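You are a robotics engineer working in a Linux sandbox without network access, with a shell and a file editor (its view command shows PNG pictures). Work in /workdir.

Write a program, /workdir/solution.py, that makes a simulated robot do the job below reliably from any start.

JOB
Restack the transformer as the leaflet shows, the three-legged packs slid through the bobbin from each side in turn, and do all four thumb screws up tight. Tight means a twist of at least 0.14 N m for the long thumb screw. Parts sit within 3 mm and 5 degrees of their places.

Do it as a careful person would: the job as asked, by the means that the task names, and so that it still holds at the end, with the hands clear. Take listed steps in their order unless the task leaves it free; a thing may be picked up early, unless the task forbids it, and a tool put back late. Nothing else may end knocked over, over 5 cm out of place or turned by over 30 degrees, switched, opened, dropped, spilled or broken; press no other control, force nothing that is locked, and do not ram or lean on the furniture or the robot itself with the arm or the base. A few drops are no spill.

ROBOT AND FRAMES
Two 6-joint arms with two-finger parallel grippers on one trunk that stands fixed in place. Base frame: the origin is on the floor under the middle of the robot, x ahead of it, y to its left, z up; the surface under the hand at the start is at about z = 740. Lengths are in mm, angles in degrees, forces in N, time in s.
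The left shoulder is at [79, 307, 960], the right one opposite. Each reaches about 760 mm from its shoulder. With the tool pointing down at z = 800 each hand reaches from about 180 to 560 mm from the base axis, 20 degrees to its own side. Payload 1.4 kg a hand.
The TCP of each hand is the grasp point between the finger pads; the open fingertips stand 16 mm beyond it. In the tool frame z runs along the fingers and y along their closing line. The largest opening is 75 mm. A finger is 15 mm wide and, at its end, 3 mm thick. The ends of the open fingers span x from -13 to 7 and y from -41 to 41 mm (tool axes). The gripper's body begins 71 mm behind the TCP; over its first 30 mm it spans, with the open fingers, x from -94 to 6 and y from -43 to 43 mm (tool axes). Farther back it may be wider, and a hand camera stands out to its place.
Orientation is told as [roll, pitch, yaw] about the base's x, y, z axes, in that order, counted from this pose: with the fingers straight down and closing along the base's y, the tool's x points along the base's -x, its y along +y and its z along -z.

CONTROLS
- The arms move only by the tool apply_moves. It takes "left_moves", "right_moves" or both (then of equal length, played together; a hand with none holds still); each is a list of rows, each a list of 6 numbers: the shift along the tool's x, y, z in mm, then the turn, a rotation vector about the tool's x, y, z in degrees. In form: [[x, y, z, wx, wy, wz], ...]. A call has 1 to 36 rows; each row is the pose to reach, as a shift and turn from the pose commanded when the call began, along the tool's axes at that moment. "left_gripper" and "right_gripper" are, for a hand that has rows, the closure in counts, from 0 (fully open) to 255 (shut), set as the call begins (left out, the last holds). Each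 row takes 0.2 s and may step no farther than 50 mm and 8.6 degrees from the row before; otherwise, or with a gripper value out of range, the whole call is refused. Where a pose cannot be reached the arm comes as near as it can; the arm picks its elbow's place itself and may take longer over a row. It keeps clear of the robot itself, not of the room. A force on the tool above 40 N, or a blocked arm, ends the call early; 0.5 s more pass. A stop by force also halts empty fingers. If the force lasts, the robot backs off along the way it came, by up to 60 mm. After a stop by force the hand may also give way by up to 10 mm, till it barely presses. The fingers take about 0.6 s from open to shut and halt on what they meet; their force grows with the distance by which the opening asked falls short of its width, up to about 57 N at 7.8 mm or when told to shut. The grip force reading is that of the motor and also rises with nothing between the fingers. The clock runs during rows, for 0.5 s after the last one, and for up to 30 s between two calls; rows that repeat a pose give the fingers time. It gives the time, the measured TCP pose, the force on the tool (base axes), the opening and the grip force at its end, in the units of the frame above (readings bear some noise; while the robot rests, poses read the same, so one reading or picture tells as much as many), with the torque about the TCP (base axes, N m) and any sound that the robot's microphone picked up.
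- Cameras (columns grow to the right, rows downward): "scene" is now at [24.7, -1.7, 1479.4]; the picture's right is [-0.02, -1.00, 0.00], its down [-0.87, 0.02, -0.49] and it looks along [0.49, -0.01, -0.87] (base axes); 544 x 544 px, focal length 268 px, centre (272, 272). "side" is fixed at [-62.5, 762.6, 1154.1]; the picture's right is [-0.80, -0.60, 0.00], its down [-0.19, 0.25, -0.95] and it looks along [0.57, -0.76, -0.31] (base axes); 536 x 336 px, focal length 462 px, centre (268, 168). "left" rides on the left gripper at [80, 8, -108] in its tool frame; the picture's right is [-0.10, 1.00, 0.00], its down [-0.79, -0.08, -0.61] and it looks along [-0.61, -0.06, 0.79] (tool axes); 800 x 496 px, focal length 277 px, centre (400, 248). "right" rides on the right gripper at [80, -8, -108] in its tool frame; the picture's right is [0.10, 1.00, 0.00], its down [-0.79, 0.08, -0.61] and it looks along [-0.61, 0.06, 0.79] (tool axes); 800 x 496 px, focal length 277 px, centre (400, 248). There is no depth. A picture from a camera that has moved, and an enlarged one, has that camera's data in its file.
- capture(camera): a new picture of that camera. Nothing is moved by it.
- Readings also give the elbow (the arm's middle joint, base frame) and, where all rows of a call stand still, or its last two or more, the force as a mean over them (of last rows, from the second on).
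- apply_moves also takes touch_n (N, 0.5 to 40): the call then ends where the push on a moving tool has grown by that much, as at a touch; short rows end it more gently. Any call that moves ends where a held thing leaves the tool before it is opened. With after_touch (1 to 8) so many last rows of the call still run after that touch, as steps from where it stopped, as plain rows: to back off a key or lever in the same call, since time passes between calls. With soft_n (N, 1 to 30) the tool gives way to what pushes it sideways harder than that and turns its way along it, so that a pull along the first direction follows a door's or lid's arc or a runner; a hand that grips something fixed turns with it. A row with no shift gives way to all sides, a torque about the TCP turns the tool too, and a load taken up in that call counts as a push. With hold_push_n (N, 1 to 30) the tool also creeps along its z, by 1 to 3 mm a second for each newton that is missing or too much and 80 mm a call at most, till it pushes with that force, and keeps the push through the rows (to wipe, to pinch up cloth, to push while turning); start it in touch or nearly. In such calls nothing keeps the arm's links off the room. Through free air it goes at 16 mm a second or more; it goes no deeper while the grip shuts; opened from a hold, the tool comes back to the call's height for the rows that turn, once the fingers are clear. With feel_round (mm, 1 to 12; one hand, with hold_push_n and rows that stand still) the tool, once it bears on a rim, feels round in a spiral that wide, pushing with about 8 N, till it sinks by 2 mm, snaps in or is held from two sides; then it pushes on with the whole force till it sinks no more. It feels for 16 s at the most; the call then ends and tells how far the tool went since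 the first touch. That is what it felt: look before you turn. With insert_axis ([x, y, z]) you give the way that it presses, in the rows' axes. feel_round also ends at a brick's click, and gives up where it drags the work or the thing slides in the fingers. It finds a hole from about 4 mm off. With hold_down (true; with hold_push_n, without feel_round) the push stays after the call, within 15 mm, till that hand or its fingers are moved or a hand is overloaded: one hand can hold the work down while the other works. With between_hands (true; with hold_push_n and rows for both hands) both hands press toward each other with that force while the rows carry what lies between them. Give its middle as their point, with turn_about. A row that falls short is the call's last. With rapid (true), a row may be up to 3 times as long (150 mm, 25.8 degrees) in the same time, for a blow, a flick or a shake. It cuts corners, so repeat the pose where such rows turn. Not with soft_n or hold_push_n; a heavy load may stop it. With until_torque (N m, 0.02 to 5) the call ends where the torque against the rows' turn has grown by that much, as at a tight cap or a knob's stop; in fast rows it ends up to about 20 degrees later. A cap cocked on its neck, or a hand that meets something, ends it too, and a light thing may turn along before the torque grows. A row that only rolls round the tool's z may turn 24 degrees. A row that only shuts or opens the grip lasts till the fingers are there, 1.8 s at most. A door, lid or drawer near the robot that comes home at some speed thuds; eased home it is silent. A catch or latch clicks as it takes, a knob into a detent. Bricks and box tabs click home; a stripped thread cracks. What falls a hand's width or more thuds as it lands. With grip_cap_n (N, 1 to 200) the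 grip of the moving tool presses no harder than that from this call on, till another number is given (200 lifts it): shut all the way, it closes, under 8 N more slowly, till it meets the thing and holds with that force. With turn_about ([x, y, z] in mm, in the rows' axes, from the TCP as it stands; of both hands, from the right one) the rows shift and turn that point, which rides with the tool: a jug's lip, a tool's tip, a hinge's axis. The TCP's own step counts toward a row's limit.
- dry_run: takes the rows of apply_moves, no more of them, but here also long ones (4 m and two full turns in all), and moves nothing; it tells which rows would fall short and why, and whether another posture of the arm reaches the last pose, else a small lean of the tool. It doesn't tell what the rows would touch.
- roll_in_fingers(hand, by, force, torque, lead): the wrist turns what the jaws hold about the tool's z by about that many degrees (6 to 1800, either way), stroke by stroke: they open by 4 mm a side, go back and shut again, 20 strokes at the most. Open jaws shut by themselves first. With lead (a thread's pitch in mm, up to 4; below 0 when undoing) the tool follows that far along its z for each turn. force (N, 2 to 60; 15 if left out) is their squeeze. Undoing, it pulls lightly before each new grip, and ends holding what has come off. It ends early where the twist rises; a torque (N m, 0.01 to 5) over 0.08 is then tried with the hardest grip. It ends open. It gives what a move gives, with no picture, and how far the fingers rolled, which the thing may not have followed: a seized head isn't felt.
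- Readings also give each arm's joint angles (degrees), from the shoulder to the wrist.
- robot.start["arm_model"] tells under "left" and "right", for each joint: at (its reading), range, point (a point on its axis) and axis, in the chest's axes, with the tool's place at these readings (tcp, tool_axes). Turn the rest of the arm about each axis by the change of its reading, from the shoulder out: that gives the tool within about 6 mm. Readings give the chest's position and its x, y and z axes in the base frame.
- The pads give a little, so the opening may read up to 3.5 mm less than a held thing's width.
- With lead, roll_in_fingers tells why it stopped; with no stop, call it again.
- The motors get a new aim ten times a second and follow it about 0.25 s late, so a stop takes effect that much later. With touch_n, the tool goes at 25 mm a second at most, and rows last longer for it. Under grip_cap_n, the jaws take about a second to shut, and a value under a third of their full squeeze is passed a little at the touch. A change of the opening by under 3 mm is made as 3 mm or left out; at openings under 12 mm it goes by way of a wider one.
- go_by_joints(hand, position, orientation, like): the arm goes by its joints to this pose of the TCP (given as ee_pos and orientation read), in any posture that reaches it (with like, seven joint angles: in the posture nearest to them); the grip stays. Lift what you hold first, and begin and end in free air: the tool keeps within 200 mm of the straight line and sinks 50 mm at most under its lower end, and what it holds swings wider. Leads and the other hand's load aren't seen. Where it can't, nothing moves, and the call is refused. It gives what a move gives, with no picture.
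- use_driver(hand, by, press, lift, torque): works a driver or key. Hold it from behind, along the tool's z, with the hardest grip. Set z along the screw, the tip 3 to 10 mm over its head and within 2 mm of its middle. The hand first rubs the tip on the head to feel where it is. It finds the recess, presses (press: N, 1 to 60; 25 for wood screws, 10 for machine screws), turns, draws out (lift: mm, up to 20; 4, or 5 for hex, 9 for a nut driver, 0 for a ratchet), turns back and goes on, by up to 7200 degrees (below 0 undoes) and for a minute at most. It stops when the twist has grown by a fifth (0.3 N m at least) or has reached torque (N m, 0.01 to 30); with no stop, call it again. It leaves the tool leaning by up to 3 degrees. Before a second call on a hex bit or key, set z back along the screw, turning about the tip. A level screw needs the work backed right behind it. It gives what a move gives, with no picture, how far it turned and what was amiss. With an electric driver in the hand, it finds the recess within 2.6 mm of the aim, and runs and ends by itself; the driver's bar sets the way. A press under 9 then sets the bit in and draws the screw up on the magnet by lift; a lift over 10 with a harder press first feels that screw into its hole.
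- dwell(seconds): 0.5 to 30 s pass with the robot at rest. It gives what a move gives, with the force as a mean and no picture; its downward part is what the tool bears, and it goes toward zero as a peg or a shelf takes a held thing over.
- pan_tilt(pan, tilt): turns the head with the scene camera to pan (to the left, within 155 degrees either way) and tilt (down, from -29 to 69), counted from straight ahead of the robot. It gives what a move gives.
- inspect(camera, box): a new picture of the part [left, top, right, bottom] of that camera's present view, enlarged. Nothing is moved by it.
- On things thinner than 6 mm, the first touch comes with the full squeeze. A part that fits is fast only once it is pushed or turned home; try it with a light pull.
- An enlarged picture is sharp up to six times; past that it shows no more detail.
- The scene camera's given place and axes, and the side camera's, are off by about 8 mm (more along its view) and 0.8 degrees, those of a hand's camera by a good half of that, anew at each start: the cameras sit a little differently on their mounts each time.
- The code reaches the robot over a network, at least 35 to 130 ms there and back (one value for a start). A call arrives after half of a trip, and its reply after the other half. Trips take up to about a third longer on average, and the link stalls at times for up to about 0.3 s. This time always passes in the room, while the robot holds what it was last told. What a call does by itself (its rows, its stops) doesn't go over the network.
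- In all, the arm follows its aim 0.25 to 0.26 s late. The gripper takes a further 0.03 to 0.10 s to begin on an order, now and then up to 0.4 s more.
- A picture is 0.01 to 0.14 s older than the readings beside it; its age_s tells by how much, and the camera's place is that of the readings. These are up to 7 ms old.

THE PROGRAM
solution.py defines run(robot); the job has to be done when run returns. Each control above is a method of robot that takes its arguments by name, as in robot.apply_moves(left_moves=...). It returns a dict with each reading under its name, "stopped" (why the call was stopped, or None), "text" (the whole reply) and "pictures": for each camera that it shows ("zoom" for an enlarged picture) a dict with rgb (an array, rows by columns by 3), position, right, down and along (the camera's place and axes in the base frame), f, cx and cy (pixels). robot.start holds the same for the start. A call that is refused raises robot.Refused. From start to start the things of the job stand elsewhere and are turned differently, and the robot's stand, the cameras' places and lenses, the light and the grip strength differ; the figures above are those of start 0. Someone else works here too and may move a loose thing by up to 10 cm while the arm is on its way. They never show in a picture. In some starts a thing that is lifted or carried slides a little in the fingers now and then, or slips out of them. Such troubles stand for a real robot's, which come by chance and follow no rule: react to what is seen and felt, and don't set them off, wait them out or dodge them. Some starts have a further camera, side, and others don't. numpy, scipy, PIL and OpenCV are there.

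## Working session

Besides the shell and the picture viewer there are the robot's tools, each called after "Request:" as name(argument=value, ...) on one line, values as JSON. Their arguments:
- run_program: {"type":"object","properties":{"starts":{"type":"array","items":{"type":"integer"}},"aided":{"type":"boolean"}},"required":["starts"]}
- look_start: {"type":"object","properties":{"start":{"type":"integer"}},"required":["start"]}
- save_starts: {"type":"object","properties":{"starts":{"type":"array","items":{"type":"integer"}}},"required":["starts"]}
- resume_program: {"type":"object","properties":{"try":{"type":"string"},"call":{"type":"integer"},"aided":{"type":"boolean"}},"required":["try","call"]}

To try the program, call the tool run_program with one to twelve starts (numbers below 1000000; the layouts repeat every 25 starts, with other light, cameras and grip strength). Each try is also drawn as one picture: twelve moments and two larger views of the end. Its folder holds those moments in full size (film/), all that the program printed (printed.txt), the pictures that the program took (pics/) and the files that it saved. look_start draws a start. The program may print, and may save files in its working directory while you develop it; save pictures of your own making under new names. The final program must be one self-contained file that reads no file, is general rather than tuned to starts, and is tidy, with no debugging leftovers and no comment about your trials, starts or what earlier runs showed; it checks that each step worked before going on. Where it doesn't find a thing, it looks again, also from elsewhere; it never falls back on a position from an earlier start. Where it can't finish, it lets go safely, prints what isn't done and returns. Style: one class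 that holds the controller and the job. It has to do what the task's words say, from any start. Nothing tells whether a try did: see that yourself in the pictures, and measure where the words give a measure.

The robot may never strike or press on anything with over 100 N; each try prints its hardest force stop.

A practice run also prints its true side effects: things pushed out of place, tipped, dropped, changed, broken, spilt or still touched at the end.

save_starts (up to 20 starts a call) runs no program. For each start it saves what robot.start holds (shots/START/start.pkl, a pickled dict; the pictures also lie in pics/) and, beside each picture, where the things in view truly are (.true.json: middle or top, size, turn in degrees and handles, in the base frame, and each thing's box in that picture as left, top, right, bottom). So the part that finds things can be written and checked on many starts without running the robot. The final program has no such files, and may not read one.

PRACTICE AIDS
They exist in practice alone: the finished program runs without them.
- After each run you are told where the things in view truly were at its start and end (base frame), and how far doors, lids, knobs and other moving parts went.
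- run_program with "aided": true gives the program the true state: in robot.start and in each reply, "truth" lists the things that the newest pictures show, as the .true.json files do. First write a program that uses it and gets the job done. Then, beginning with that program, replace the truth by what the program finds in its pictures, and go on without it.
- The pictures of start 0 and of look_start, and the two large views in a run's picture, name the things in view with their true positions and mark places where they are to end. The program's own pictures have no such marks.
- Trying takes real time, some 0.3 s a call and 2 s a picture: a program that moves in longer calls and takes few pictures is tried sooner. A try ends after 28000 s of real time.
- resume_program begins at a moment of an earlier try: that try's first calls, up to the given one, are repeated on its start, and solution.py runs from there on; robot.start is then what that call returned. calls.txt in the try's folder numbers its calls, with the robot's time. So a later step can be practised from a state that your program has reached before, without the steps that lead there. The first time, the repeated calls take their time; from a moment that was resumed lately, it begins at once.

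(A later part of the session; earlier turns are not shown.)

```bash
cd /workdir && cat src/job.py | tail -n +301
```

```text
    def picture(self, camera, points, margin=8.0):
        """A view of the camera, enlarged to hold the points and margin mm round them."""
        lens = dict(self.lenses[camera], T=self.eye(camera))
        full = np.array(lens["rgb"].shape[1::-1])
        uv, depth = project(lens, points)
        pad = margin * lens["f"] / max(depth.mean(), 50)
        low, high = np.clip(uv.min(0) - pad, 0, full), np.clip(uv.max(0) + pad, 0, full)
        size = full * np.clip(((high - low) / full).max(), 1 / 6, 1)
        corner = np.clip((low + high - size) / 2, 0, full - size)
        reply = self.robot.inspect(camera=camera, box=[int(v) for v in np.r_[corner, corner + size]])
        return make_view(reply["pictures"]["zoom"], lens["T"], self.cover(camera))

    def overview(self):
        """Enlarged tiles of the scene camera over the whole board, joined into one view."""
        uv = project(dict(self.lenses["scene"], T=self.scene_pose), move(self.board, [(x, y, BOARD_Z) for x in (TABLE_EDGE_X, FAR_X) for y in (-490, 490)]))[0]
        low, high = np.clip(uv.min(0), 0, 544), np.clip(uv.max(0), 0, 544)
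        counts = np.ceil((high - low) / 105).astype(int)
        size = int(((high - low) / counts).max())
        left, top = np.clip((low + high - counts * size) / 2, 0, 544 - counts * size).astype(int).tolist()
        tiles = [[self.robot.inspect(camera="scene", box=[u, v, u + size, v + size])["pictures"]["zoom"]
                  for u in range(left, left + counts[0] * size, size)] for v in range(top, top + counts[1] * size, size)]
        whole = dict(tiles[0][0], rgb=np.vstack([np.hstack([tile["rgb"] for tile in row]) for row in tiles]))
        return make_view(whole, self.scene_pose, self.cover("scene"))

    def viewpoints(self, hand, target, distances, heights=(35, 50, 65, 80)):
        """Reachable tool poses from which the hand's camera looks at the target past its fingers."""
        poses = []
        for height in heights:
            for heading in range(0, 360, 20):
                towards = turn("z", heading) @ turn("y", height)
                for spin in (0, 45, -45, 90, -90):
                    R = towards @ turn("x", spin) @ turn("y", -76) @ DOWN
                    poses += [pose(R, target - d * towards[:, 0] - R @ self.mount(hand)[:3, 3]) for d in distances]
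        poses = np.array(poses)
        q = self.joints_for(hand, poses)
        return poses[reserve(q) > 6], q[reserve(q) > 6]

    def viewpoint(self, hand, points, cost, distances=(190, 240), blockers=(), margin=20.0, heights=(35, 50, 65, 80)):
        """The cheapest free pose for a look at the points; cost takes the sight line's direction and the joint angles."""
        target = points.mean(0)
        world, body = self.surroundings(hand), bulk(self.hand_items(hand, ORIGIN))
        poses, q = self.viewpoints(hand, target, distances, heights)
        eyes = (poses @ self.mount(hand))[:, :3, 3]
        costs = np.array([cost(unit(target - eye), angles) + np.linalg.norm(target - eye) / 200 for eye, angles in zip(eyes, q)])
        best, choice = np.inf, None
        for i in np.argsort(costs):
            if costs[i] >= best:
                break
            total = costs[i] + 8 * hidden(points, eyes[i], in_line(blockers, eyes[i], target, 50)).mean()
            if total < best and self.room_at(hand, body, poses[i], world, margin) > margin - 0.01:
                best, choice = total, poses[i]
        return choice

    def part_solids(self, *without):
        return [s for model, T in self.items(*without) for s in moved_solids(T, model["solids"])]

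    def fixed_solids(self):
        return self.work["solids"] + moved_solids(self.board, RACK_SHAPE["solids"])

    def known_solids(self, without=None):
        return self.fixed_solids() + self.part_solids(without)

    def fit_foot(self, view, radius):
        """Where the foot shows in the view, at most radius mm from where it should; once all the screws are in, they help."""
        view, screws = crop(view, ORIGIN[:3, 3], 130, self.part_solids()), self.placed(SCREW)
        model = joined([(STACK, ORIGIN)] + [(SCREW, t["T"]) for t in screws], view, ORIGIN) if len(screws) == SCREW["count"] else self.work
        spread = np.array([0.5, 0.5, 0.5, 0.12, 0.12, 0.15]) * radius
        guesses = [ORIGIN]
        if radius > 12:
            guesses = [pose(turn("z", yaw), step * unit(view["T"][:3, 3])) for yaw in (-6, -3, 0, 3, 6) for step in (-12, 0, 12)]
        starts = search(model, guesses, view, radius, grain=1.0 if radius > 12 else 0.6, keep=3 if radius > 12 else 1)
        reaches = (3, 2, 1.5, 1, 0.6, 0.4, 0.3) if radius > 5 else (1.5, 1, 0.6, 0.4, 0.3)
        fits = [refine(model, T, [view], spread, ORIGIN, reaches) for T in starts + ([ORIGIN] if radius < 12 else [])]
        return max(fits, key=lambda fit: fit["match"], default={"match": 0.0, "count": 0, "T": ORIGIN})

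    def fit_foot_on_board(self, view, guesses, radius):
        """Where the foot stands near the guesses, in a view of the scene camera."""
        view = crop(view, guesses[0][:3, 3], 130 + radius, self.part_solids())
        fits = [refine(self.work, T, [view], (3, 3, 0.3, 0.05, 0.05, 1.5), None, (3, 2, 1.2, 0.8, 0.6))
                for T in guesses[:1] + search(self.work, guesses, view, radius, True, 0.8, 2)]
        return max(fits, key=lambda fit: evidence(fit) - min(15, 4 * np.linalg.norm(fit["T"][:3, 3] - guesses[0][:3, 3])))

    def follow_foot(self, view):
        """Takes the work's frame along if the foot has been shifted on the board."""
        fit = self.fit_foot_on_board(view, [pose(turn("z", yaw)) for yaw in (0, 4, -4)], 10)
        for uv in () if trusted(fit) else blobs(view, "blue", 110, ORIGIN[:3, 3])[:2]:
            place = on_level(view, uv, PLATE_Z) * [1, 1, 0]
            fit = max(fit, self.fit_foot_on_board(view, [pose(turn("z", yaw), place) for yaw in range(-40, 41, 4)], 65), key=evidence)
        log('  foot', round(fit["match"], 2), fit["count"], twist(fit["T"], ORIGIN))  #D
        x, y, _, _, _, yaw = twist(fit["T"], ORIGIN)
        if trusted(fit) and np.linalg.norm([x, y, 1.5 * yaw]) > 1.8:
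            shift = pose(turn("z", yaw), (x, y, 0))
            self.foot_guess = twisted(self.foot_pose() @ shift, -self.errors[:6])
            self.scene_pose, self.board, self.fix = inv(shift) @ self.scene_pose, inv(shift) @ self.board, {h: ORIGIN for h in SIDE}
            self.rails = [(model, inv(shift) @ T) for model, T in self.rails]
            for thing in self.things:
                thing["T"] = thing["T"] if thing["placed"] else inv(shift) @ thing["T"]
            view["T"], view["cover"] = self.scene_pose, self.cover("scene")

    def anchor(self, hand, view, T):
        """Corrects the hand's pose, and the view's, by the pose T at which the work was seen."""
        self.fix[hand] = inv(T) @ self.fix[hand]
        view["T"], view["cover"] = self.eye(hand), self.cover(hand)

    def find_foot(self):
        """Finds the foot with the scene camera, which sets the work's frame."""
        for pan, tilt in ((0, 58), (12, 52), (-12, 64)):
            self.reply = self.robot.pan_tilt(pan=pan, tilt=tilt)
            picture = self.robot.capture(camera="scene")["pictures"]["scene"]
            camera = camera_pose(picture)
            whole = make_view(picture, camera)
            for uv in blobs(whole, "blue", 110, self.foot_guess[:3, 3])[:4]:
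                place = on_level(whole, uv, TABLE_HEIGHT - TABLE_Z + PLATE_Z) - [0, 0, PLATE_Z]
                self.scene_pose = inv(pose(None, place)) @ camera
                view = dict(self.picture("scene", FOOT["points"], 75), cover=[])
                starts = search(FOOT, [pose(turn("z", yaw)) for yaw in range(-12, 13, 4)], view, 70, grain=1.2, keep=4)
                fit = max((refine(FOOT, T, [view], (20, 20, 20, 0.6, 0.6, 2), None, (3, 2, 1.5, 1, 0.6, 0.4)) for T in starts),
                          key=lambda item: item["match"], default={"match": 0.0})
                log('foot', place, fit["match"])  #D
                if fit["match"] > 0.55:
                    self.scene_pose = inv(fit["T"]) @ self.scene_pose
                    middle = project(whole, place + fit["T"][:3, 3])[0]
                    self.foot_guess = pose(turn("z", rotvec(fit["T"])[2]), on_level(whole, middle, place[2]))
                    return
        raise RuntimeError("the transformer's foot was not found")

    def survey(self):
        """Looks over the whole board with the scene camera, the arms out of the way."""
        self.park_both()
        view = self.overview()
        self.follow_foot(view)
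        self.leaflet = inv(self.board) @ find_leaflet(view)
        self.notice(view, 6, KINDS)

    def settled(self, kind, T, view):
        """A part's seen pose, right way up and moved along the line of sight till it rests on its floor or its rails."""
        if kind is SCREW:
            return rested_screw(T, view["T"][:3, 3], self.board, self.board @ self.leaflet)
        T = max((T @ twin for twin in kind["twins"]), key=lambda twin: round(twin[2, 2], 3))
        floors = floor_height(move(T, kind["points"]), self.board, 1.5)
        if kind["rails"] and T[2, 2] > 0.98 and np.ptp(floors) == 0:
            T = pose(turn("z", bearing(T[:3, 0])), T[:3, 3])
        height, ray = (move(T, kind["points"])[:, 2] - floors).min(), unit(T[:3, 3] - view["T"][:3, 3])
        to_rails = min((np.linalg.norm((T - R)[:2, 3]) for _, R in self.rails), default=0)
        if kind["rails"] and (to_rails < 8 or height > RAIL_HEIGHT / 2 and (to_rails < 25 or len(self.rails) < 8)):
            height -= RAIL_HEIGHT
        return shifted(T, ray * height / max(-ray[2], 0.5)) if abs(height) < 6 else T

    def refit(self, thing, view, radius):
        """The score and the pose of a loose part's fit near its known pose."""
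        kind, T = thing["kind"], thing["T"]
        guesses = [pose(turn("z", yaw) @ T[:3, :3], T[:3, 3]) for yaw in ((-7, -3, 0, 3, 7) if radius > 6 else (-2.5, 0, 2.5))]
        tilt = 0.5 if kind["rails"] and T[2, 2] == 1 else 5.0
        fit = fit_part(kind, guesses, crop(view, T[:3, 3], 75 + radius, self.known_solids(thing)), radius, (4, 4, 2, tilt, tilt, 8))
        log('  refit', kind["name"], round(fit["score"], 2), fit["count"], twist(fit.get("T", T), T))  #D
        if not fit["count"] or in_leaflet(kind, fit, self.board @ self.leaflet):
            return 0.0, T
        return fit["score"], self.settled(kind, fit["T"], view)

    def in_view(self, thing, view):
        """The share of the part that the view should show."""
        points = move(thing["T"], thing["kind"]["points"][::4])
        uv, depth = project(view, points)
        inside = (depth > 20) & (uv > 0).all(1) & (uv < view["rgb"].shape[1::-1]).all(1)
        blockers = in_line(view["cover"] + self.known_solids(thing), view["T"][:3, 3], thing["T"][:3, 3], 65)
        return float((inside & ~hidden(points, view["T"][:3, 3], blockers)).mean())

    def missing(self, kind):
        return 0 if self.work is STACK and kind["rails"] else kind["count"] - sum(t["kind"] is kind for t in self.things)

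    def notice(self, view, radius, kinds):
        """Brings the list of loose parts up to date with a view."""
        for thing in [t for t in self.things if not t["placed"] and t is not self.held]:
            share = self.in_view(thing, view)
            if share > 0.45:
                score, T = self.refit(thing, view, radius)
                if score > LIKELY:
                    thing["T"] = T
                elif share > 0.75:
                    self.things = [t for t in self.things if t is not thing]
        self.discover(view, kinds)

    def discover(self, view, kinds):
        """Lists the missing parts that a view shows; a place where a part was sought in vain counts for less."""
        for kind in kinds:
            for fit in find_parts(kind, view, self.known_solids(), self.missing(kind), self.board, self.board @ self.leaflet) if self.missing(kind) else ():
                T = self.settled(kind, fit["T"], view)
                doubt = sum(np.linalg.norm(T[:3, 3] - place) < 15 for place in self.ghosts)
                others = [item for item in self.items() if not item[0] is kind is SCREW]
                overlap = -gap(move(T, kind["points"]), bulk([(self.work, ORIGIN), (RACK_SHAPE, self.board)] + others), 1)
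                listed = any(model is kind and np.linalg.norm((other - T)[:3, 3]) < 9 for model, other in self.items())
                log('  found', kind["name"], round(fit["score"], 2), twist(T, ORIGIN), doubt, round(overlap, 1), self.missing(kind))  #D
                if self.missing(kind) and fit["score"] - 0.08 * doubt > LIKELY and overlap < 1.8 and not listed:
                    self.things.append({"kind": kind, "T": T, "placed": False, "failures": doubt})
        keep(self, view, 'notice')  #D

    def calibrate_fingers(self, hand):
        """Finds the fingers in their own camera's pictures, at two openings."""
        T, known = ORIGIN, np.diag(1 / np.array([6, 6, 8, 0.7, 0.7, 0.7]) ** 2)
        for opening in (40, 75):
            outline = finger_outline(self.jaws(hand, opening, 4))
            view = self.picture(hand, move(self.tool_pose(hand), outline["points"]), 14)
            view["T"], view["cover"] = self.mount(hand), []
            starts = [T]
            if opening < 75:
                starts = search(outline, [pose(None, step * unit(view["T"][:3, 3])) for step in (-10, -5, 0, 5, 10)], view, 14, keep=4)
            fit = max((refine(outline, start, [view], known, T, (2.5, 1.6, 1, 0.6, 0.4, 0.3)) for start in starts), key=lambda item: item["match"])
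            log(hand, 'fingers', round(fit["match"], 2), twist(fit["T"], ORIGIN))  #D
            if fit["match"] < 0.45:
                return
            T, known = fit["T"], fit["info"]
        spread = np.linalg.inv(known) + np.diag([0.1, 0.1, 0.1, 0.2, 0.1, 0.1]) ** 2
        self.finger_fits[hand] = inv(self.mount(hand)) @ T, np.linalg.cholesky(np.linalg.inv(spread)).T
        self.calibrate()

    def calibrate_arm(self, hand):
        """Looks at the foot from several postures, each as unlike the earlier ones as can be."""
        tried, frame = [], np.array([(x, y, 0.0) for x in (-30, 0, 30) for y in (-25, 0, 25)])

        def cost(direction, q):
            if not tried:
                return np.abs(q[3:] - [45, 90, 0]).sum() / 40 + abs(direction[2] + 0.85)
            strain = np.maximum(np.abs(q[3:] - [50, 90, 0]) - [45, 40, 100], 0).sum()
            return (strain - min(np.linalg.norm((q - other) * [2, 2, 1, 1, 1.3, 0.5]) for other in tried)) / 25

        while len(self.sightings[hand]) < 5 and len(tried) < 9:
            first = len(self.sightings[hand]) < 2
            T = self.viewpoint(hand, frame, cost, (240,) if first else (200,), self.part_solids(), 45 if first else 25, (50, 65, 80))
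            if T is None:
                break
            self.travel(hand, T, 40 if first else 25)
            tried.append(self.joints(hand))
            if hand not in self.finger_fits:
                self.calibrate_fingers(hand)
            view = self.picture(hand, FOOT["points"], 30 if first else 10)
            fit = self.fit_foot(view, 35 if first else 14)
            log(hand, 'sight', round(fit["match"], 2), twist(fit["T"], ORIGIN), tried[-1].round())  #D
            if fit["match"] > 0.55:
                self.add_sighting(hand, view, fit)
        if len(self.sightings[hand]) < 3:
            raise RuntimeError("the %s hand's camera doesn't find the foot" % hand)
        self.park(hand)

    def set_up(self):
        """Finds the foot, the board and the parts, and learns the errors of the arms and their cameras."""
        self.park_both()
        if not self.rails:
            self.find_foot()
            view = self.overview()
            fit = refine(joined([(FOOT, ORIGIN), (FIXTURE, ORIGIN)], view, ORIGIN), ORIGIN, [view], (2, 2, 4, 0.6, 0.6, 0.6), None, (5, 3, 2, 1.2, 0.8))
            log('survey', fit["match"], twist(fit["T"], ORIGIN))  #D
            if fit["match"] > 0.4:
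                view["T"] = self.scene_pose = inv(fit["T"]) @ self.scene_pose
            self.leaflet = find_leaflet(view)
            self.notice(view, 6, KINDS)
            self.rails = [(t["kind"]["rails"], pose(turn("z", bearing(t["T"][:3, 0])), (*t["T"][:2, 3], BOARD_Z + 11)))
                          for t in self.things if t["kind"]["rails"]]
        for hand in SIDE:
            self.calibrate_arm(hand)
        self.ready = True
```

```bash
cd /workdir && cat src/job3.py; cat src/devtail.py
```

```text
    # ------------------------------------------------------------ squaring the stack
    def come_over(self, sites, yaws, opening=75):
        """Brings a hand over the first of some sites at the stack; gives the hand, its poses at the sites, and its view."""
        world, options = self.surroundings(), []
        hover = max(STACK_Z + 13 - sites[0][2], 32)
        for hand in SIDE:
            for yaw, pitch in [(yaw, pitch) for yaw in yaws for pitch in range(-48, 1, 8)]:
                poses = [top_grip(np.array(site, float), yaw, pitch) for site in sites]
                q = self.joints_for(hand, np.array(poses + [lifted(poses[0], hover + 18)]))
                if reserve(q).min() > 4 and all(self.room_at(hand, hand_bulk(opening), T, world, 6) > 1.5 for T in poses):
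                    options.append((strain(q).sum() + abs(pitch) / 40 + np.abs(q[-1] - self.joints(hand)).max() / 200, hand, poses))
        if not options:
            raise RuntimeError("no hand can square the stack")
        _, hand, poses = min(options, key=lambda option: option[0])
        log('SQUARE', hand, self.joints_for(hand, poses[0]).round(), twist(poses[0], ORIGIN))  #D
        self.park(OTHER[hand])
        self.travel(hand, lifted(poses[0], hover + 18))
        self.jaws(hand, opening)
        for radius, tolerance in ((8, 1.5), (3, 0.8)):
            view = self.sight_work(hand, radius)
            self.approach(hand, lifted(poses[0], hover - 4), (0, 0, 6), tolerance, tries=3)
        keep(self, view, 'over')  #D
        return hand, poses, view

    def squeeze(self, hand, T, width, force=25):
        """Presses the stack from both sides, to that width at the most; gives a view of it from above."""
        above = self.tool_pose(hand)[2, 3] + 13 - T[2, 3]
        self.approach(hand, T, (0, 0, 6), 0.7, tries=3)
        found = self.jaws(hand, 0, 8, grip_cap_n=force)
        log('  squeezed', found, self.reply[hand + "_grip_force"], truths([0, 0, 36], 26))  #D
        self.jaws(hand, 75, 3)
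        self.glide(hand, lifted(T, above), step=10)
        if found > width:
            raise RuntimeError("the stack doesn't close up")
        return self.sight_work(hand, 5)

    def close_stack(self):
        """Presses each straight pack and its three-legged one together; from then on the packs count as one body with the foot."""
        hand, (T,), _ = self.come_over([(0, 0, -1)], (0,))
        view = self.squeeze(hand, T, 56.5)
        self.things, self.work = [t for t in self.things if not t["kind"]["rails"]], STACK
        self.measure_placed(self.placed(BOBBIN)[0], [view])

    def square_ends(self, bracket):
        """Brings the ends of the packs and of a bracket flush, so that their holes are in line."""
        hand, (T,), _ = self.come_over([(0, 0.9 * bracket["goal"][1, 3], -1)], (90, -90))
        bracket["T"][0, 3] *= 0.5
        self.measure_placed(bracket, [self.squeeze(hand, T, 67.5)], 3)
        bracket["flush"] = True
        bracket["snug"] = not all(t["flush"] for t in self.placed(BRACKET))

    def press_brackets(self):
        """Presses the brackets against the bobbin, since they lie close to tipping off the stack, and sees to one that has tipped."""
        screws, brackets = self.placed(SCREW), [t for t in self.placed(BRACKET) if len(self.beside(SCREW, t["goal"])) < 2]
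        hand, (T,), view = self.come_over([(-10 if screws else 0, 0, STACK_Z + 6)], (0,))
        for bracket in brackets:
            if not (self.measure_placed(bracket, [view], 3) or self.measure_placed(bracket, [self.sight_work(hand, 5)], 5, 0.32)):
                if self.beside(SCREW, bracket["goal"]):
                    return self.push_back(bracket)
                bracket["placed"] = False
                return self.survey()
        if len(brackets) == 2:
            view = self.squeeze(hand, T, 64.5, 12)
            keep(self, view, 'pressed')  #D
        for bracket in brackets:
            self.measure_placed(bracket, [view], 3)
            bracket["snug"] = True

    def push_back(self, bracket):
        """Sweeps the shut fingers along a bracket that has swung off the stack about its one screw."""
        side, bracket["T"] = np.sign(bracket["goal"][1, 3]), np.array(bracket["goal"])
        hand, path, _ = self.come_over([(x, y * side, 25) for x, y in ((35, 68), (0, 55), (-12, 47))], (0,), 0)
        onward = clearance(hand_bulk(0), path[-1], bulk([(BRACKET, bracket["goal"])])) + 2
        self.glide(hand, *path, step=5)
        end = shifted(path[-1], (0, -side * onward, 0))
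        for _ in range(4):
            self.glide(hand, end, step=1.5)
            short = side * (self.tool_pose(hand) - end)[1, 3]
            log('  pushed', onward, twist(self.tool_pose(hand), path[-1]), self.reply[hand + "_wrist_force"])  #D
            if short < 2:
                break
            self.learn(hand, end)
        self.glide(hand, path[-1], lifted(path[-1], 45), step=6)
        bracket["snug"] = False

    # ------------------------------------------------------------ putting the screws in
    def post_watcher(self, hand, hole):
        """Sets the hand's camera where it sees over the hole, across the scene camera's line of sight."""
        other = OTHER[hand]
        points = np.array([(*hole[:2], z) for z in range(37, 100, 6)] + [(x, y, PLATE_Z + 1) for x in (-47, 47) for y in (-67, 67)])
        blockers = self.known_solids(self.held) + self.arm_solids(other, self.tool_pose(other)) + self.arm_solids(other, lifted(self.tool_pose(other), -25))
        ahead = unit((hole - self.scene_pose[:3, 3])[:2])

        def cost(direction, q):
            return strain(q) + 1 / (1.02 - (unit(direction[:2]) @ ahead) ** 2) + 10 * (direction[2] + 0.62) ** 2

        T = self.viewpoint(hand, points, cost, (190, 240, 310), blockers, 35, (22, 30, 38, 48))
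        if T is None:
            raise RuntimeError("the %s hand's camera can't get a view of the stack" % hand)
        log('  post', hand, (T @ self.mount(hand))[:3, 3].round(), self.joints_for(hand, T).round())  #D
        self.travel(hand, T, 25)

    def two_views(self, hand):
        """The work as the hand's camera and the scene camera see it."""
        view = self.picture("scene", np.array([(0, 0, 30.0)]))
        fit = self.fit_foot_on_board(view, [ORIGIN], 8)
        log('  scene', round(fit["match"], 2), fit["count"], twist(fit["T"], ORIGIN))  #D
        view["T"] = inv(fit["T"]) @ view["T"]
        return [self.sight_work(hand, 8), view]

    def fit_screw(self, thing, views, guesses, radius):
        """The screw's pose near the guesses, as the views show it, or None."""
        middle = guesses[len(guesses) // 2]
        views = [crop(view, move(middle, (0, 0, -25)), 55 + radius, self.known_solids(thing)) for view in views]
        starts = [middle] + [T for first, second in (views, views[::-1]) for start in search(SCREW, guesses, first, radius, keep=3)
                             for T in search(SCREW, [start], second, radius, keep=1)]
        spread = (radius, radius, radius, 6, 6, 0.1)
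        fit = max((refine(SCREW, T, views, spread, middle, (2.5, 1.6, 1.0, 0.6, 0.4, 0.3)) for T in starts), key=evidence)
        fit = polish(SCREW, fit, views, spread, middle)
        log('  screw', round(fit["match"], 2), fit["count"], move(fit["T"], (0, 0, -60)), rotvec(fit["T"] @ inv(pose(turn("z", bearing(fit["T"][:3, 0])))))[:2], 'centre', move(fit["T"], (0, 0, -27)), truths(move(fit["T"], (0, 0, -27)), 14))  #D
        return fit["T"] if fit["match"] > 0.42 and fit["count"] > 40 else None

    def beside(self, kind, T):
        """The placed parts of a kind on the same side of the bobbin as T."""
        return [t for t in self.placed(kind) if t["goal"][1, 3] * T[1, 3] > 0]

    def bracket_hole(self, goal, views):
        """How far from the screw's goal the bracket's hole is seen."""
        bracket, least = self.beside(BRACKET, goal)[0], 0.27 if self.beside(SCREW, goal) else 0.33
        if not (self.measure_placed(bracket, views, 3) or self.measure_placed(bracket, self.two_views(OTHER[self.held["hand"]]), 5, least) or bracket["doubted"]):
            bracket.update(snug=False, doubted=True)
            raise RuntimeError("a bracket doesn't show in its place")
        holes = move(bracket["T"], [(x, 0, 0) for x in (HOLE_X, -HOLE_X)]) - goal[:3, 3]
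        return min(holes * [1, 1, 0], key=np.linalg.norm)

    def toward_arm(self, inward, across=0.0):
        """A level shift toward the holding arm's shoulder, and across that."""
        return turn("z", self.joints(self.held["hand"])[0]) @ [-inward, across, 0]

    def hover(self, goal):
        """Brings the held screw to rest just over the bracket's hole, a little short of it, since the arm slides outward where it presses."""
        tolerance = (0.8, 0.8, 1.8)
        for _ in range(7):
            hole = self.bracket_hole(goal, self.sight_load(8))
            aim = shifted(goal, hole * max(0.5, 1 - 1 / (np.linalg.norm(hole) + 0.1)) + self.toward_arm(0.7) + [0, 0, 22.5])
            self.retreat = lifted(aim, 8) @ inv(self.held["grip"])
            if self.is_at(aim, tolerance):
                return True
            near = self.is_at(aim, (5, 5, 14))
            self.bring(aim if near else lifted(aim, 8), self.side_step((goal[0, 3], 0, 0)), tolerance if near else 2.5)
        return False

    def lowest_release(self, goal):
        """How far under the goal the hand has room to take a bracket's first screw, which would kick the bracket if it dropped far."""
        hand, world, depth = self.held["hand"], self.surroundings(), 0
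        while depth < DEEPER and not self.beside(SCREW, goal):
            T = lifted(goal, -depth - 2) @ inv(self.held["grip"])
            if reserve(self.joints_for(hand, T)) < 3 or self.room_at(hand, hand_bulk(OPEN_ON_HEAD), T, world, 6) < 4:
                break
            depth += 2
        return -depth

    def lower_screw(self, goal):
        """Lowers the screw in short moves, swaying where it sticks; tells whether it got deep enough to drop by itself."""
        def height():
            return self.pose_of(self.held)[2, 3] - goal[2, 3]

        start, lowest, stuck = self.pose_of(self.held), self.lowest_release(goal), 0
        sways = np.array([(0.7, 0), (2.2, 0), (1.5, 1.4), (1.5, -1.4), (0, 0)])
        self.carry(lifted(start, 16.3 - height()), step=1.5)
        self.is_at(lifted(start, 16.3 - start[2, 3] + goal[2, 3]), 1)  #D
        while height() > lowest + (2.5 if lowest else 4) and stuck < (len(sways) if height() > 9 else 3 if lowest else 1):
            before = height()
            sway = self.toward_arm(*sways[stuck]) * (1 if before > 9 else 0.6)
            self.carry(shifted(goal, sway + [0, 0, max(before - 3.8, lowest - 1)]), step=1.3)
            log('  lower', stuck, lowest, round(before, 1), round(height(), 1), move(self.pose_of(self.held), (0, 0, -60)), self.pose_of(self.held)[:2, 3])  #D
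            stuck = stuck + 1 if height() > before - 1.6 else 0
            if stuck and height() > 9:
                self.sight_load(3)
        if height() < 10 and (stuck or np.linalg.norm((self.pose_of(self.held) - goal)[:2, 3]) > 0.9):
            self.carry(lifted(goal, height() + 0.3), step=1.3)
            log('  centred', move(self.pose_of(self.held), (0, 0, -60)), self.pose_of(self.held)[:2, 3])  #D
        return height() < 10

    def put_screw(self, goal):
        """Lowers the held screw into its hole and lets it drop; from the hole's rim it is lifted and aimed anew."""
        thing, hand = self.held, self.held["hand"]
        self.travel(hand, lifted(goal, 46) @ inv(thing["grip"]), 12)
        self.post_watcher(OTHER[hand], goal[:3, 3])
        for _ in range(5):
            if self.hover(goal) and self.lower_screw(goal):
                break
            self.carry(lifted(self.pose_of(thing), goal[2, 3] + 25 - self.pose_of(thing)[2, 3]), step=3)
        else:
            raise RuntimeError("a screw doesn't go into its hole")
        self.let_go()
        for _ in range(2):
            views = self.two_views(OTHER[hand])
            T = self.fit_screw(thing, views, [pose(None, (*goal[:2, 3], z)) for z in (60, 68, 76)], 8)
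            for view in views:  #D
                keep(self, view, 'left')  #D
            if T is not None and np.linalg.norm(move(T, (0, 0, STACK_Z - T[2, 3]))[:2] - goal[:2, 3]) < 3:
                thing.update(placed=True, goal=goal, T=pose(None, (*goal[:2, 3], T[2, 3])), tightened=0)
                return self.watch_brackets(views)
            self.park(hand)
        raise RuntimeError("a screw doesn't stand in its hole")

    def watch_brackets(self, views):
        """Notes a bracket with one screw in it that has crept outward or doesn't show."""
        for bracket in self.placed(BRACKET):
            if len(self.beside(SCREW, bracket["goal"])) == 1:
                seen = self.measure_placed(bracket, views, 3, 0.3)
                bracket["snug"] = seen and (abs(bracket["T"][1, 3]) < HOLE_Y + 0.3 or len(self.placed(SCREW)) > 2)

    # ------------------------------------------------------------ doing up the screws
    def plan_strokes(self, thing, above):
        """The hand, its lean and the headings between which it can turn the screw, and go the same way above it."""
        world, best = self.surroundings(without=thing), None
        head, yaws = np.r_[thing["goal"][:2, 3], SEATED_Z], np.arange(170, -171, -5.0)
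        for hand in SIDE:
            for pitch in (-15, -24, -33, -42):
                poses = np.array([top_grip(head, yaw, pitch) for yaw in yaws])
                able = np.minimum(reserve(self.joints_for(hand, poses)), reserve(self.joints_for(hand, lifted(poses, above - SEATED_Z)))) > 7
                run = []
                for yaw, T, ok in zip(yaws, poses, able):
                    run = run + [yaw] if ok and self.room_at(hand, hand_bulk(OPEN_ON_HEAD), T, world, 4) > 2 else []
                    merit = min(len(run), 40) * 5 + 1.5 * pitch
                    if len(run) > 6 and (best is None or merit > best[0]):
                        best = merit, hand, pitch, run
        if best is None:
            raise RuntimeError("no hand can turn a screw")
        return best[1], best[2], best[3][0], best[3][-1]

    def set_course(self, thing):
        """Goes through a stroke above the screw, noting at a few headings where the hand truly is; ends with the fingers round the head."""
        above = max(t["T"][2, 3] for t in self.placed(SCREW)) + 15
        hand, pitch, start, end = self.plan_strokes(thing, above + 6)
        yaws = np.linspace(end, start, 2 + int((start - end) / 70))
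        course = {"hand": hand, "pitch": pitch, "axis": thing["goal"][:2, 3], "start": start, "end": end, "yaws": yaws, "fixes": [], "lift": 0.0}
        log('COURSE', hand, pitch, start, end, course["axis"])  #D
        self.park(OTHER[hand])
        self.travel(hand, top_grip(np.r_[course["axis"], above + 6], end, pitch), 12)
        self.jaws(hand, OPEN_ON_HEAD, grip_cap_n=200)
< truncated lines 245-257 >
...]))
        return self.joints_for(course["hand"], top_grip(np.r_[course["axis"], height + course["lift"]], yaw, course["pitch"]))

    def circle(self, course, height, start, end, sink=0.0, **options):
        """Turns the hand about the screw's axis, easing in and out; the wrist, which follows more slowly than the arm, is led ahead."""
        hand, n = course["hand"], int(abs(end - start) / 11) + 2
        done = np.cumsum(np.r_[0, 0.5, np.ones(n - 2), 0.5]) / (n - 1)
        arm, wrist = (np.array([self.course_joints(course, height - sink * share, start + share * (end - start))
                                for share in np.interp(np.arange(1, n + 2) - lag, np.arange(n + 1), done)]) for lag in (WRIST_LAG, 0.0))
        if not self.follow(hand, np.c_[arm[:, :3], wrist[:, 3:]], rapid=True, **options):
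            raise RuntimeError("the %s arm was stopped: %s" % (hand, self.reply["stopped"]))
        tell(self, course, height - sink, end, 'circle')  #D
        if np.linalg.norm(move(self.tool_pose(hand), PAD)[:2] - course["axis"]) > 8:
            raise RuntimeError("the %s hand doesn't keep to a screw's axis" % hand)

    def return_stroke(self, course, height, yaw):
        """Turns the open hand back to where its strokes begin; the height that it misses there is made up for from then on."""
        hand, start = course["hand"], course["start"]
        self.circle(course, height, yaw, start, **closure(hand, OPEN_ON_HEAD))
        miss = (self.tool_pose(hand) - top_grip(np.r_[course["axis"], height], start, course["pitch"]))[2, 3]
        course["lift"] = np.clip(course["lift"] - 0.6 * miss, -6, 6)

    def sight_head(self, hand, thing):
        """Measures, with the hand's camera, how high a screw stands in its hole."""
        view = self.sight_work(hand, 5)
        axis = thing["goal"][:2, 3]
        views = [crop(view, np.r_[axis, 55], 45, self.known_solids(thing))]
        fits = [refine(SCREW, pose(None, (*axis, z)), views, (0.6, 0.6, 4, 0.7, 0.7, 0.1), None, (1.6, 1.0, 0.6, 0.4, 0.3))
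                for z in np.arange(SEATED_Z, max(thing["T"][2, 3], DROPPED_Z) + 4, 1.5)]
        fit = max(fits, key=evidence)
        log('  head', round(fit["match"], 2), fit["count"], fit["T"][:3, 3], truths(np.r_[axis, 30], 14))  #D
        keep(self, view, 'head')  #D
        if fit["match"] < 0.35:
            raise RuntimeError("a screw's head doesn't show in its place")
        thing["T"] = pose(None, (*axis, fit["T"][2, 3]))
        return fit["T"][2, 3]

    def run_down(self, course, thing):
        """Turns the screw with a light grip till its collar is on the bracket; one that doesn't sink is gripped harder and pushed."""
        hand, start, end = course["hand"], course["start"], course["end"]
        height, gain, stalls = thing["T"][2, 3], THREAD * (start - end) / 360, 0
        while height > SEATED_Z + (1.0 if stalls else 0.3):
            if stalls > 4:
                raise RuntimeError("a screw doesn't go down")
            push = min(6.0, height - SEATED_Z) if stalls or height > DROPPED_Z + 1.5 else 0.0
            strokes = 2 if push else min(int((height - SEATED_Z) / gain) + 1, int(1.2 / gain) + 1)
            for level in height - gain * np.arange(strokes):
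                self.circle(course, level, start, end, gain + push, **closure(hand, HEAD_WIDTH - (6 if push else 2.5)))
                if push:
                    self.jaws(hand, OPEN_ON_HEAD, 2)
                self.return_stroke(course, level - gain, end)
            fix, before, height = self.fix[hand], height, self.sight_head(hand, thing)
            stalls = stalls + 1 if before - height < 0.35 * strokes * gain else 0
            if np.linalg.norm((twist(self.fix[hand], fix))[:2]) > 4:
                raise RuntimeError("the foot has shifted")

    def twist_felt(self, course):
        """The torque on the hand about the screw's axis, the joints' friction included."""
        hand = course["hand"]
        lever = self.tool_pose(hand)[:2, 3] - course["axis"]
        force = self.reply[hand + "_wrist_force"]
        return self.reply[hand + "_torque"][2] + (lever[0] * force[1] - lever[1] * force[0]) / 1000

    def tighten(self, course, thing):
        """Turns the screw on in short steps, with the hardest grip, till the aimed twist has been felt twice."""
        hand, start, height = course["hand"], course["start"], thing["T"][2, 3]
        steps = [(yaw, yaw - 11) for yaw in np.arange(start, course["end"] + 10, -11)]
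        idle = []
        for yaw, onward in steps[:5]:
            self.circle(course, height, yaw, onward)
            idle.append(self.twist_felt(course))
        felt = 0
        for _ in range(int(900 / (11 * len(steps))) + 1):
            self.return_stroke(course, height, onward)
            self.jaws(hand, 0, 4)
            if not self.has_width(hand, HEAD_WIDTH):
                raise RuntimeError("the fingers miss a screw's head")
            for yaw, onward in steps:
                self.circle(course, height, yaw, onward)
                felt += self.twist_felt(course) - np.mean(idle) > AIMED_TWIST
                if felt == 2:
                    break
            log('  TWIST', np.round(idle, 2), round(self.twist_felt(course), 2), felt)  #D
            self.jaws(hand, OPEN_ON_HEAD, 3)
            if felt == 2:
                return
        raise RuntimeError("a screw doesn't get tight")

    def do_up(self, thing):
        """Runs a screw down and tightens it."""
        course = self.set_course(thing)
        self.run_down(course, thing)
        self.tighten(course, thing)
        if self.sight_head(course["hand"], thing) > SEATED_Z + 1.2:
            raise RuntimeError("a screw is stiff before its collar is down")
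        self.withdraw(course["hand"], 22)
        thing["tightened"] += 1

    # ------------------------------------------------------------ the job
    def next_step(self):
        """The leaflet's first step that isn't done; the packs of a squared stack are no longer listed one by one."""
        for step in leaflet_steps():
            if not (self.work is STACK and step["kind"]["rails"]):
                if not any(np.allclose(t["goal"][:3, 3], step["poses"][0, :3, 3]) for t in self.placed(step["kind"])):
                    return step
        return None

    def progress(self):
        packs = E_PACK["count"] + I_PACK["count"] + 1 if self.work is STACK else 0
        return self.ready + packs + sum(t["placed"] * (1 + t.get("flush", 0) + t.get("tightened", 0)) for t in self.things)

    def advance(self):
        """Does the next piece of the work; tells whether there was one. Each screw is tightened once more when all are tight."""
        step, brackets = self.next_step(), self.placed(BRACKET)
        kind = step and step["kind"]
        if not self.ready:
            self.set_up()
        elif kind is BRACKET and self.work is not STACK:
            self.close_stack()
        elif kind is SCREW and not all(t["snug"] for t in brackets):
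            self.press_brackets()
        elif kind is SCREW and not all(t["flush"] for t in brackets):
            self.square_ends(min(brackets, key=lambda t: t["flush"]))
        elif step:
            self.do_step(step)
        else:
            screw = min(self.placed(SCREW), key=lambda t: (t["tightened"], t.get("tries", 0), -t["T"][2, 3]))
            if screw["tightened"] == 2:
                return False
            screw["tries"] = screw.get("tries", 0) + 1
            self.do_up(screw)
        return True

    def left_to_do(self):
        step = self.next_step()
        if step is None:
            return "%d thumb screws are not known to be tight" % sum(not t["tightened"] for t in self.placed(SCREW))
        return "the next %s and all that follows it are not in place" % step["kind"]["name"]

    def stand_clear(self):
        """Lets go of what is still held, as low as it can, and takes both hands out of the way."""
        for act in (self.back_off, self.put_away, self.set_down, self.park_both):
            try:
                act()
            except self.mishaps as mishap:
                print("While standing clear:", mishap)

    def do_job(self):
        """Works through the leaflet; after a mishap it looks round and takes up the first thing that isn't done."""
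        trouble, best, idle = None, 0, 0
        while idle < 14:
            try:
                if trouble:
                    self.recover()
                trouble = None
                if not self.advance():
                    break
            except self.mishaps as mishap:
                log('TROUBLE', mishap, truths(), '' if isinstance(mishap, RuntimeError) else traceback.format_exc())  #D
                trouble = str(mishap)
            if self.progress() > best:  #D
                checkpoint(self, 'p%d' % self.progress())  #D
            best, idle = max(best, self.progress()), 0 if self.progress() > best else idle + 1
        else:
            print("Not done: %s (%s)." % (self.left_to_do(), trouble or "no grip on it worked"))
        self.stand_clear()


# ---- development only
import time, pickle, traceback, os
np.set_printoptions(precision=2, suppress=True, linewidth=200)
_LOG = open('log.txt', 'w')
_T0 = time.time()
_S = {'calls': 0, 'clock': 0.0, 'truth': {}, 'kept': 0}
BUDGET, TROUBLES = 1e9, 1000
_RUN = {'troubles': 0}
class Enough(Exception):
    pass
def log(*a):
    if a and isinstance(a[0], str) and a[0] == 'TROUBLE':
        _RUN['troubles'] += 1
    print('[%4d c%4d t%4d cpu%4d]' % (time.time() - _T0, _S['calls'], _S['clock'], time.process_time()), *a, file=_LOG, flush=True)
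def keep(job, view, tag, **extra):
    _S['kept'] += 1
    d = {k: v for k, v in view.items() if k != 'cache'}
    d['rgb'] = cv2.imencode('.jpg', view['rgb'], [cv2.IMWRITE_JPEG_QUALITY, 96])[1]
    d.update(extra, tag=tag, call=_S['calls'], tools={h: job.tool_pose(h) for h in SIDE}, mounts={h: job.mount(h) for h in SIDE},
             things=[dict(_flat(t), T=job.pose_of(t)) for t in job.things], held=None if job.held is None else _flat(job.held), truth=_S.get('last_truth'), foot=_S.get('foot'),
             reply={k: v for k, v in job.reply.items() if k not in ('pictures', 'text', 'arm_model', 'truth')})
    with open('views.pkl', 'ab') as f:
        pickle.dump(d, f)
def trace(job, hand, T, attempt):
    with open('trace.txt', 'a') as f:
        print(_S['calls'], int(hand == 'left'), attempt, *np.r_[job.joints_for(hand, T), job.joints(hand), inverse(hand, job.command[hand]), twist(T, job.tool_pose(hand))].round(3), file=f)
def _flat(t):
    return dict(t, kind=[k is t['kind'] for k in KINDS].index(True))
class Counted:
    def __init__(self, robot):
        self._r, self.start, self.Refused = robot, robot.start, robot.Refused
        for t in robot.start.get('truth', []):
            if 'board' in t['name']:
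                _S['foot'] = np.array([t['centre'][0] + 10, t['centre'][1], 774.0])
    def __getattr__(self, name):
        f = getattr(self._r, name)
        def call(**k):
            if time.time() - _RUN.setdefault('t0', time.time()) > BUDGET or _RUN['troubles'] > TROUBLES:
                raise Enough()
            _S['calls'] += 1
            r = f(**k)
            if 'first' not in _RUN:
                _RUN.update(first=1, t0=time.time())
            _S['clock'] = r.get('clock', _S['clock'])
            if r.get('truth'):
                _S['last_truth'] = r['truth']
                for t in r['truth']:
                    if 'foot' not in _S and ('board' in t['name'] or 'foot' in t['name']):
                        _S['foot'] = np.array([t['centre'][0] + 10 * ('board' in t['name']), t['centre'][1], 774.0])
            for line in r.get('text', '').split('\n'):
                if any(w in line.lower() for w in ('sound', 'heard', 'thud', 'click', 'crack')):
                    log('SOUND', line[:200])
            return r
        return call
def truths(near=None, radius=60):
    out = []
    for t in _S.get('last_truth') or []:
        p = np.array(t['centre']) - _S.get('foot', 0)
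        if 'board' not in t['name'] and (near is None or np.linalg.norm(p - near) < radius):
            out.append('%s %d %d %d y%d t%d' % (t['name'][:4], *p, t.get('yaw') or 0, t.get('tilt') or 0))
    return out
def tell(job, c, z, yaw, tag):
    r, hand = job.reply, c['hand']
    head = np.r_[c['axis'], z]
    T = top_grip(head, yaw, c['pitch'])
    truth = _S.get('last_truth') or []
    t = [(x['centre'][2], x['yaw']) for x in truth if 'long' in x['name'] and np.linalg.norm(np.array(x['centre'][:2]) - _S.get('foot', np.zeros(3))[:2] - head[:2]) < 20]
    f = [(x['centre'][:2], x['yaw']) for x in truth if 'foot' in x['name']]
    log('   ' + tag, round(yaw), 'ax %.2f' % job.twist_felt(c), 'o', r[hand + '_opening'], r[hand + '_grip_force'], 'miss', twist(job.tool_pose(hand), T).round(1), t, f)
def checkpoint(job, name):
    d = {k: v for k, v in job.__dict__.items() if k not in ('robot', 'things', 'held', 'rails', 'work', 'mishaps', 'packs')}
    d['squared'] = job.work is STACK
    d['reply'] = {k: v for k, v in job.reply.items() if k not in ('pictures',)}
    d['lenses'] = {c: dict(v, rgb=v['rgb'].shape) for c, v in job.lenses.items()}
    d['things'] = [_flat(t) for t in job.things]
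    d['held'] = None if job.held is None else [t is job.held for t in job.things].index(True)
    d['rails'] = [([k['rails'] is m for k in KINDS].index(True), T) for m, T in job.rails]
    pickle.dump((d, dict(_S)), open('state_%04d_%s.pkl' % (_S['calls'], name), 'wb'))
    log('CHECKPOINT', name)
def restore(robot, path):
    d, s = pickle.load(open(path, 'rb'))
    job = Restacker.__new__(Restacker)
    job.__dict__.update(d)
    _S.update(s)
    job.robot = robot
    job.__dict__.setdefault('board', ORIGIN)
    job.__dict__.setdefault('retreat', None)
    job.__dict__.setdefault('leaflet', pose(None, (188, 0, TABLE_Z)))
    job.__dict__.setdefault('ghosts', [])
    job.__dict__.setdefault('failed_grips', [])
    job.__dict__.setdefault('ready', True)
    job.mishaps = (RuntimeError, ValueError) + ((robot.Refused,) if robot else ())
    job.lenses = {c: dict(v, rgb=np.zeros(v['rgb'], np.uint8)) for c, v in d['lenses'].items()}
    job.things = [dict(t, kind=KINDS[t['kind']]) for t in d['things']]
    job.work = FOOT
    for t in job.things:
        t.setdefault('flush', d.get('flush', False) and t['kind'] is BRACKET), t.setdefault('snug', False), t.setdefault('doubted', False)
    if d.get('squared'):
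        job.work, job.things = STACK, [t for t in job.things if not t['kind']['rails']]
    job.held = None if d['held'] is None else job.things[d['held']]
    job.rails = [(KINDS[k]['rails'], T) for k, T in d['rails']]
    return job
def run(robot):
    robot = Counted(robot)
    try:
        job = restore(robot, RESUME) if RESUME else Restacker(robot)
        main(job)
    except Exception:
        log(traceback.format_exc())
        print(traceback.format_exc()[-400:])
```

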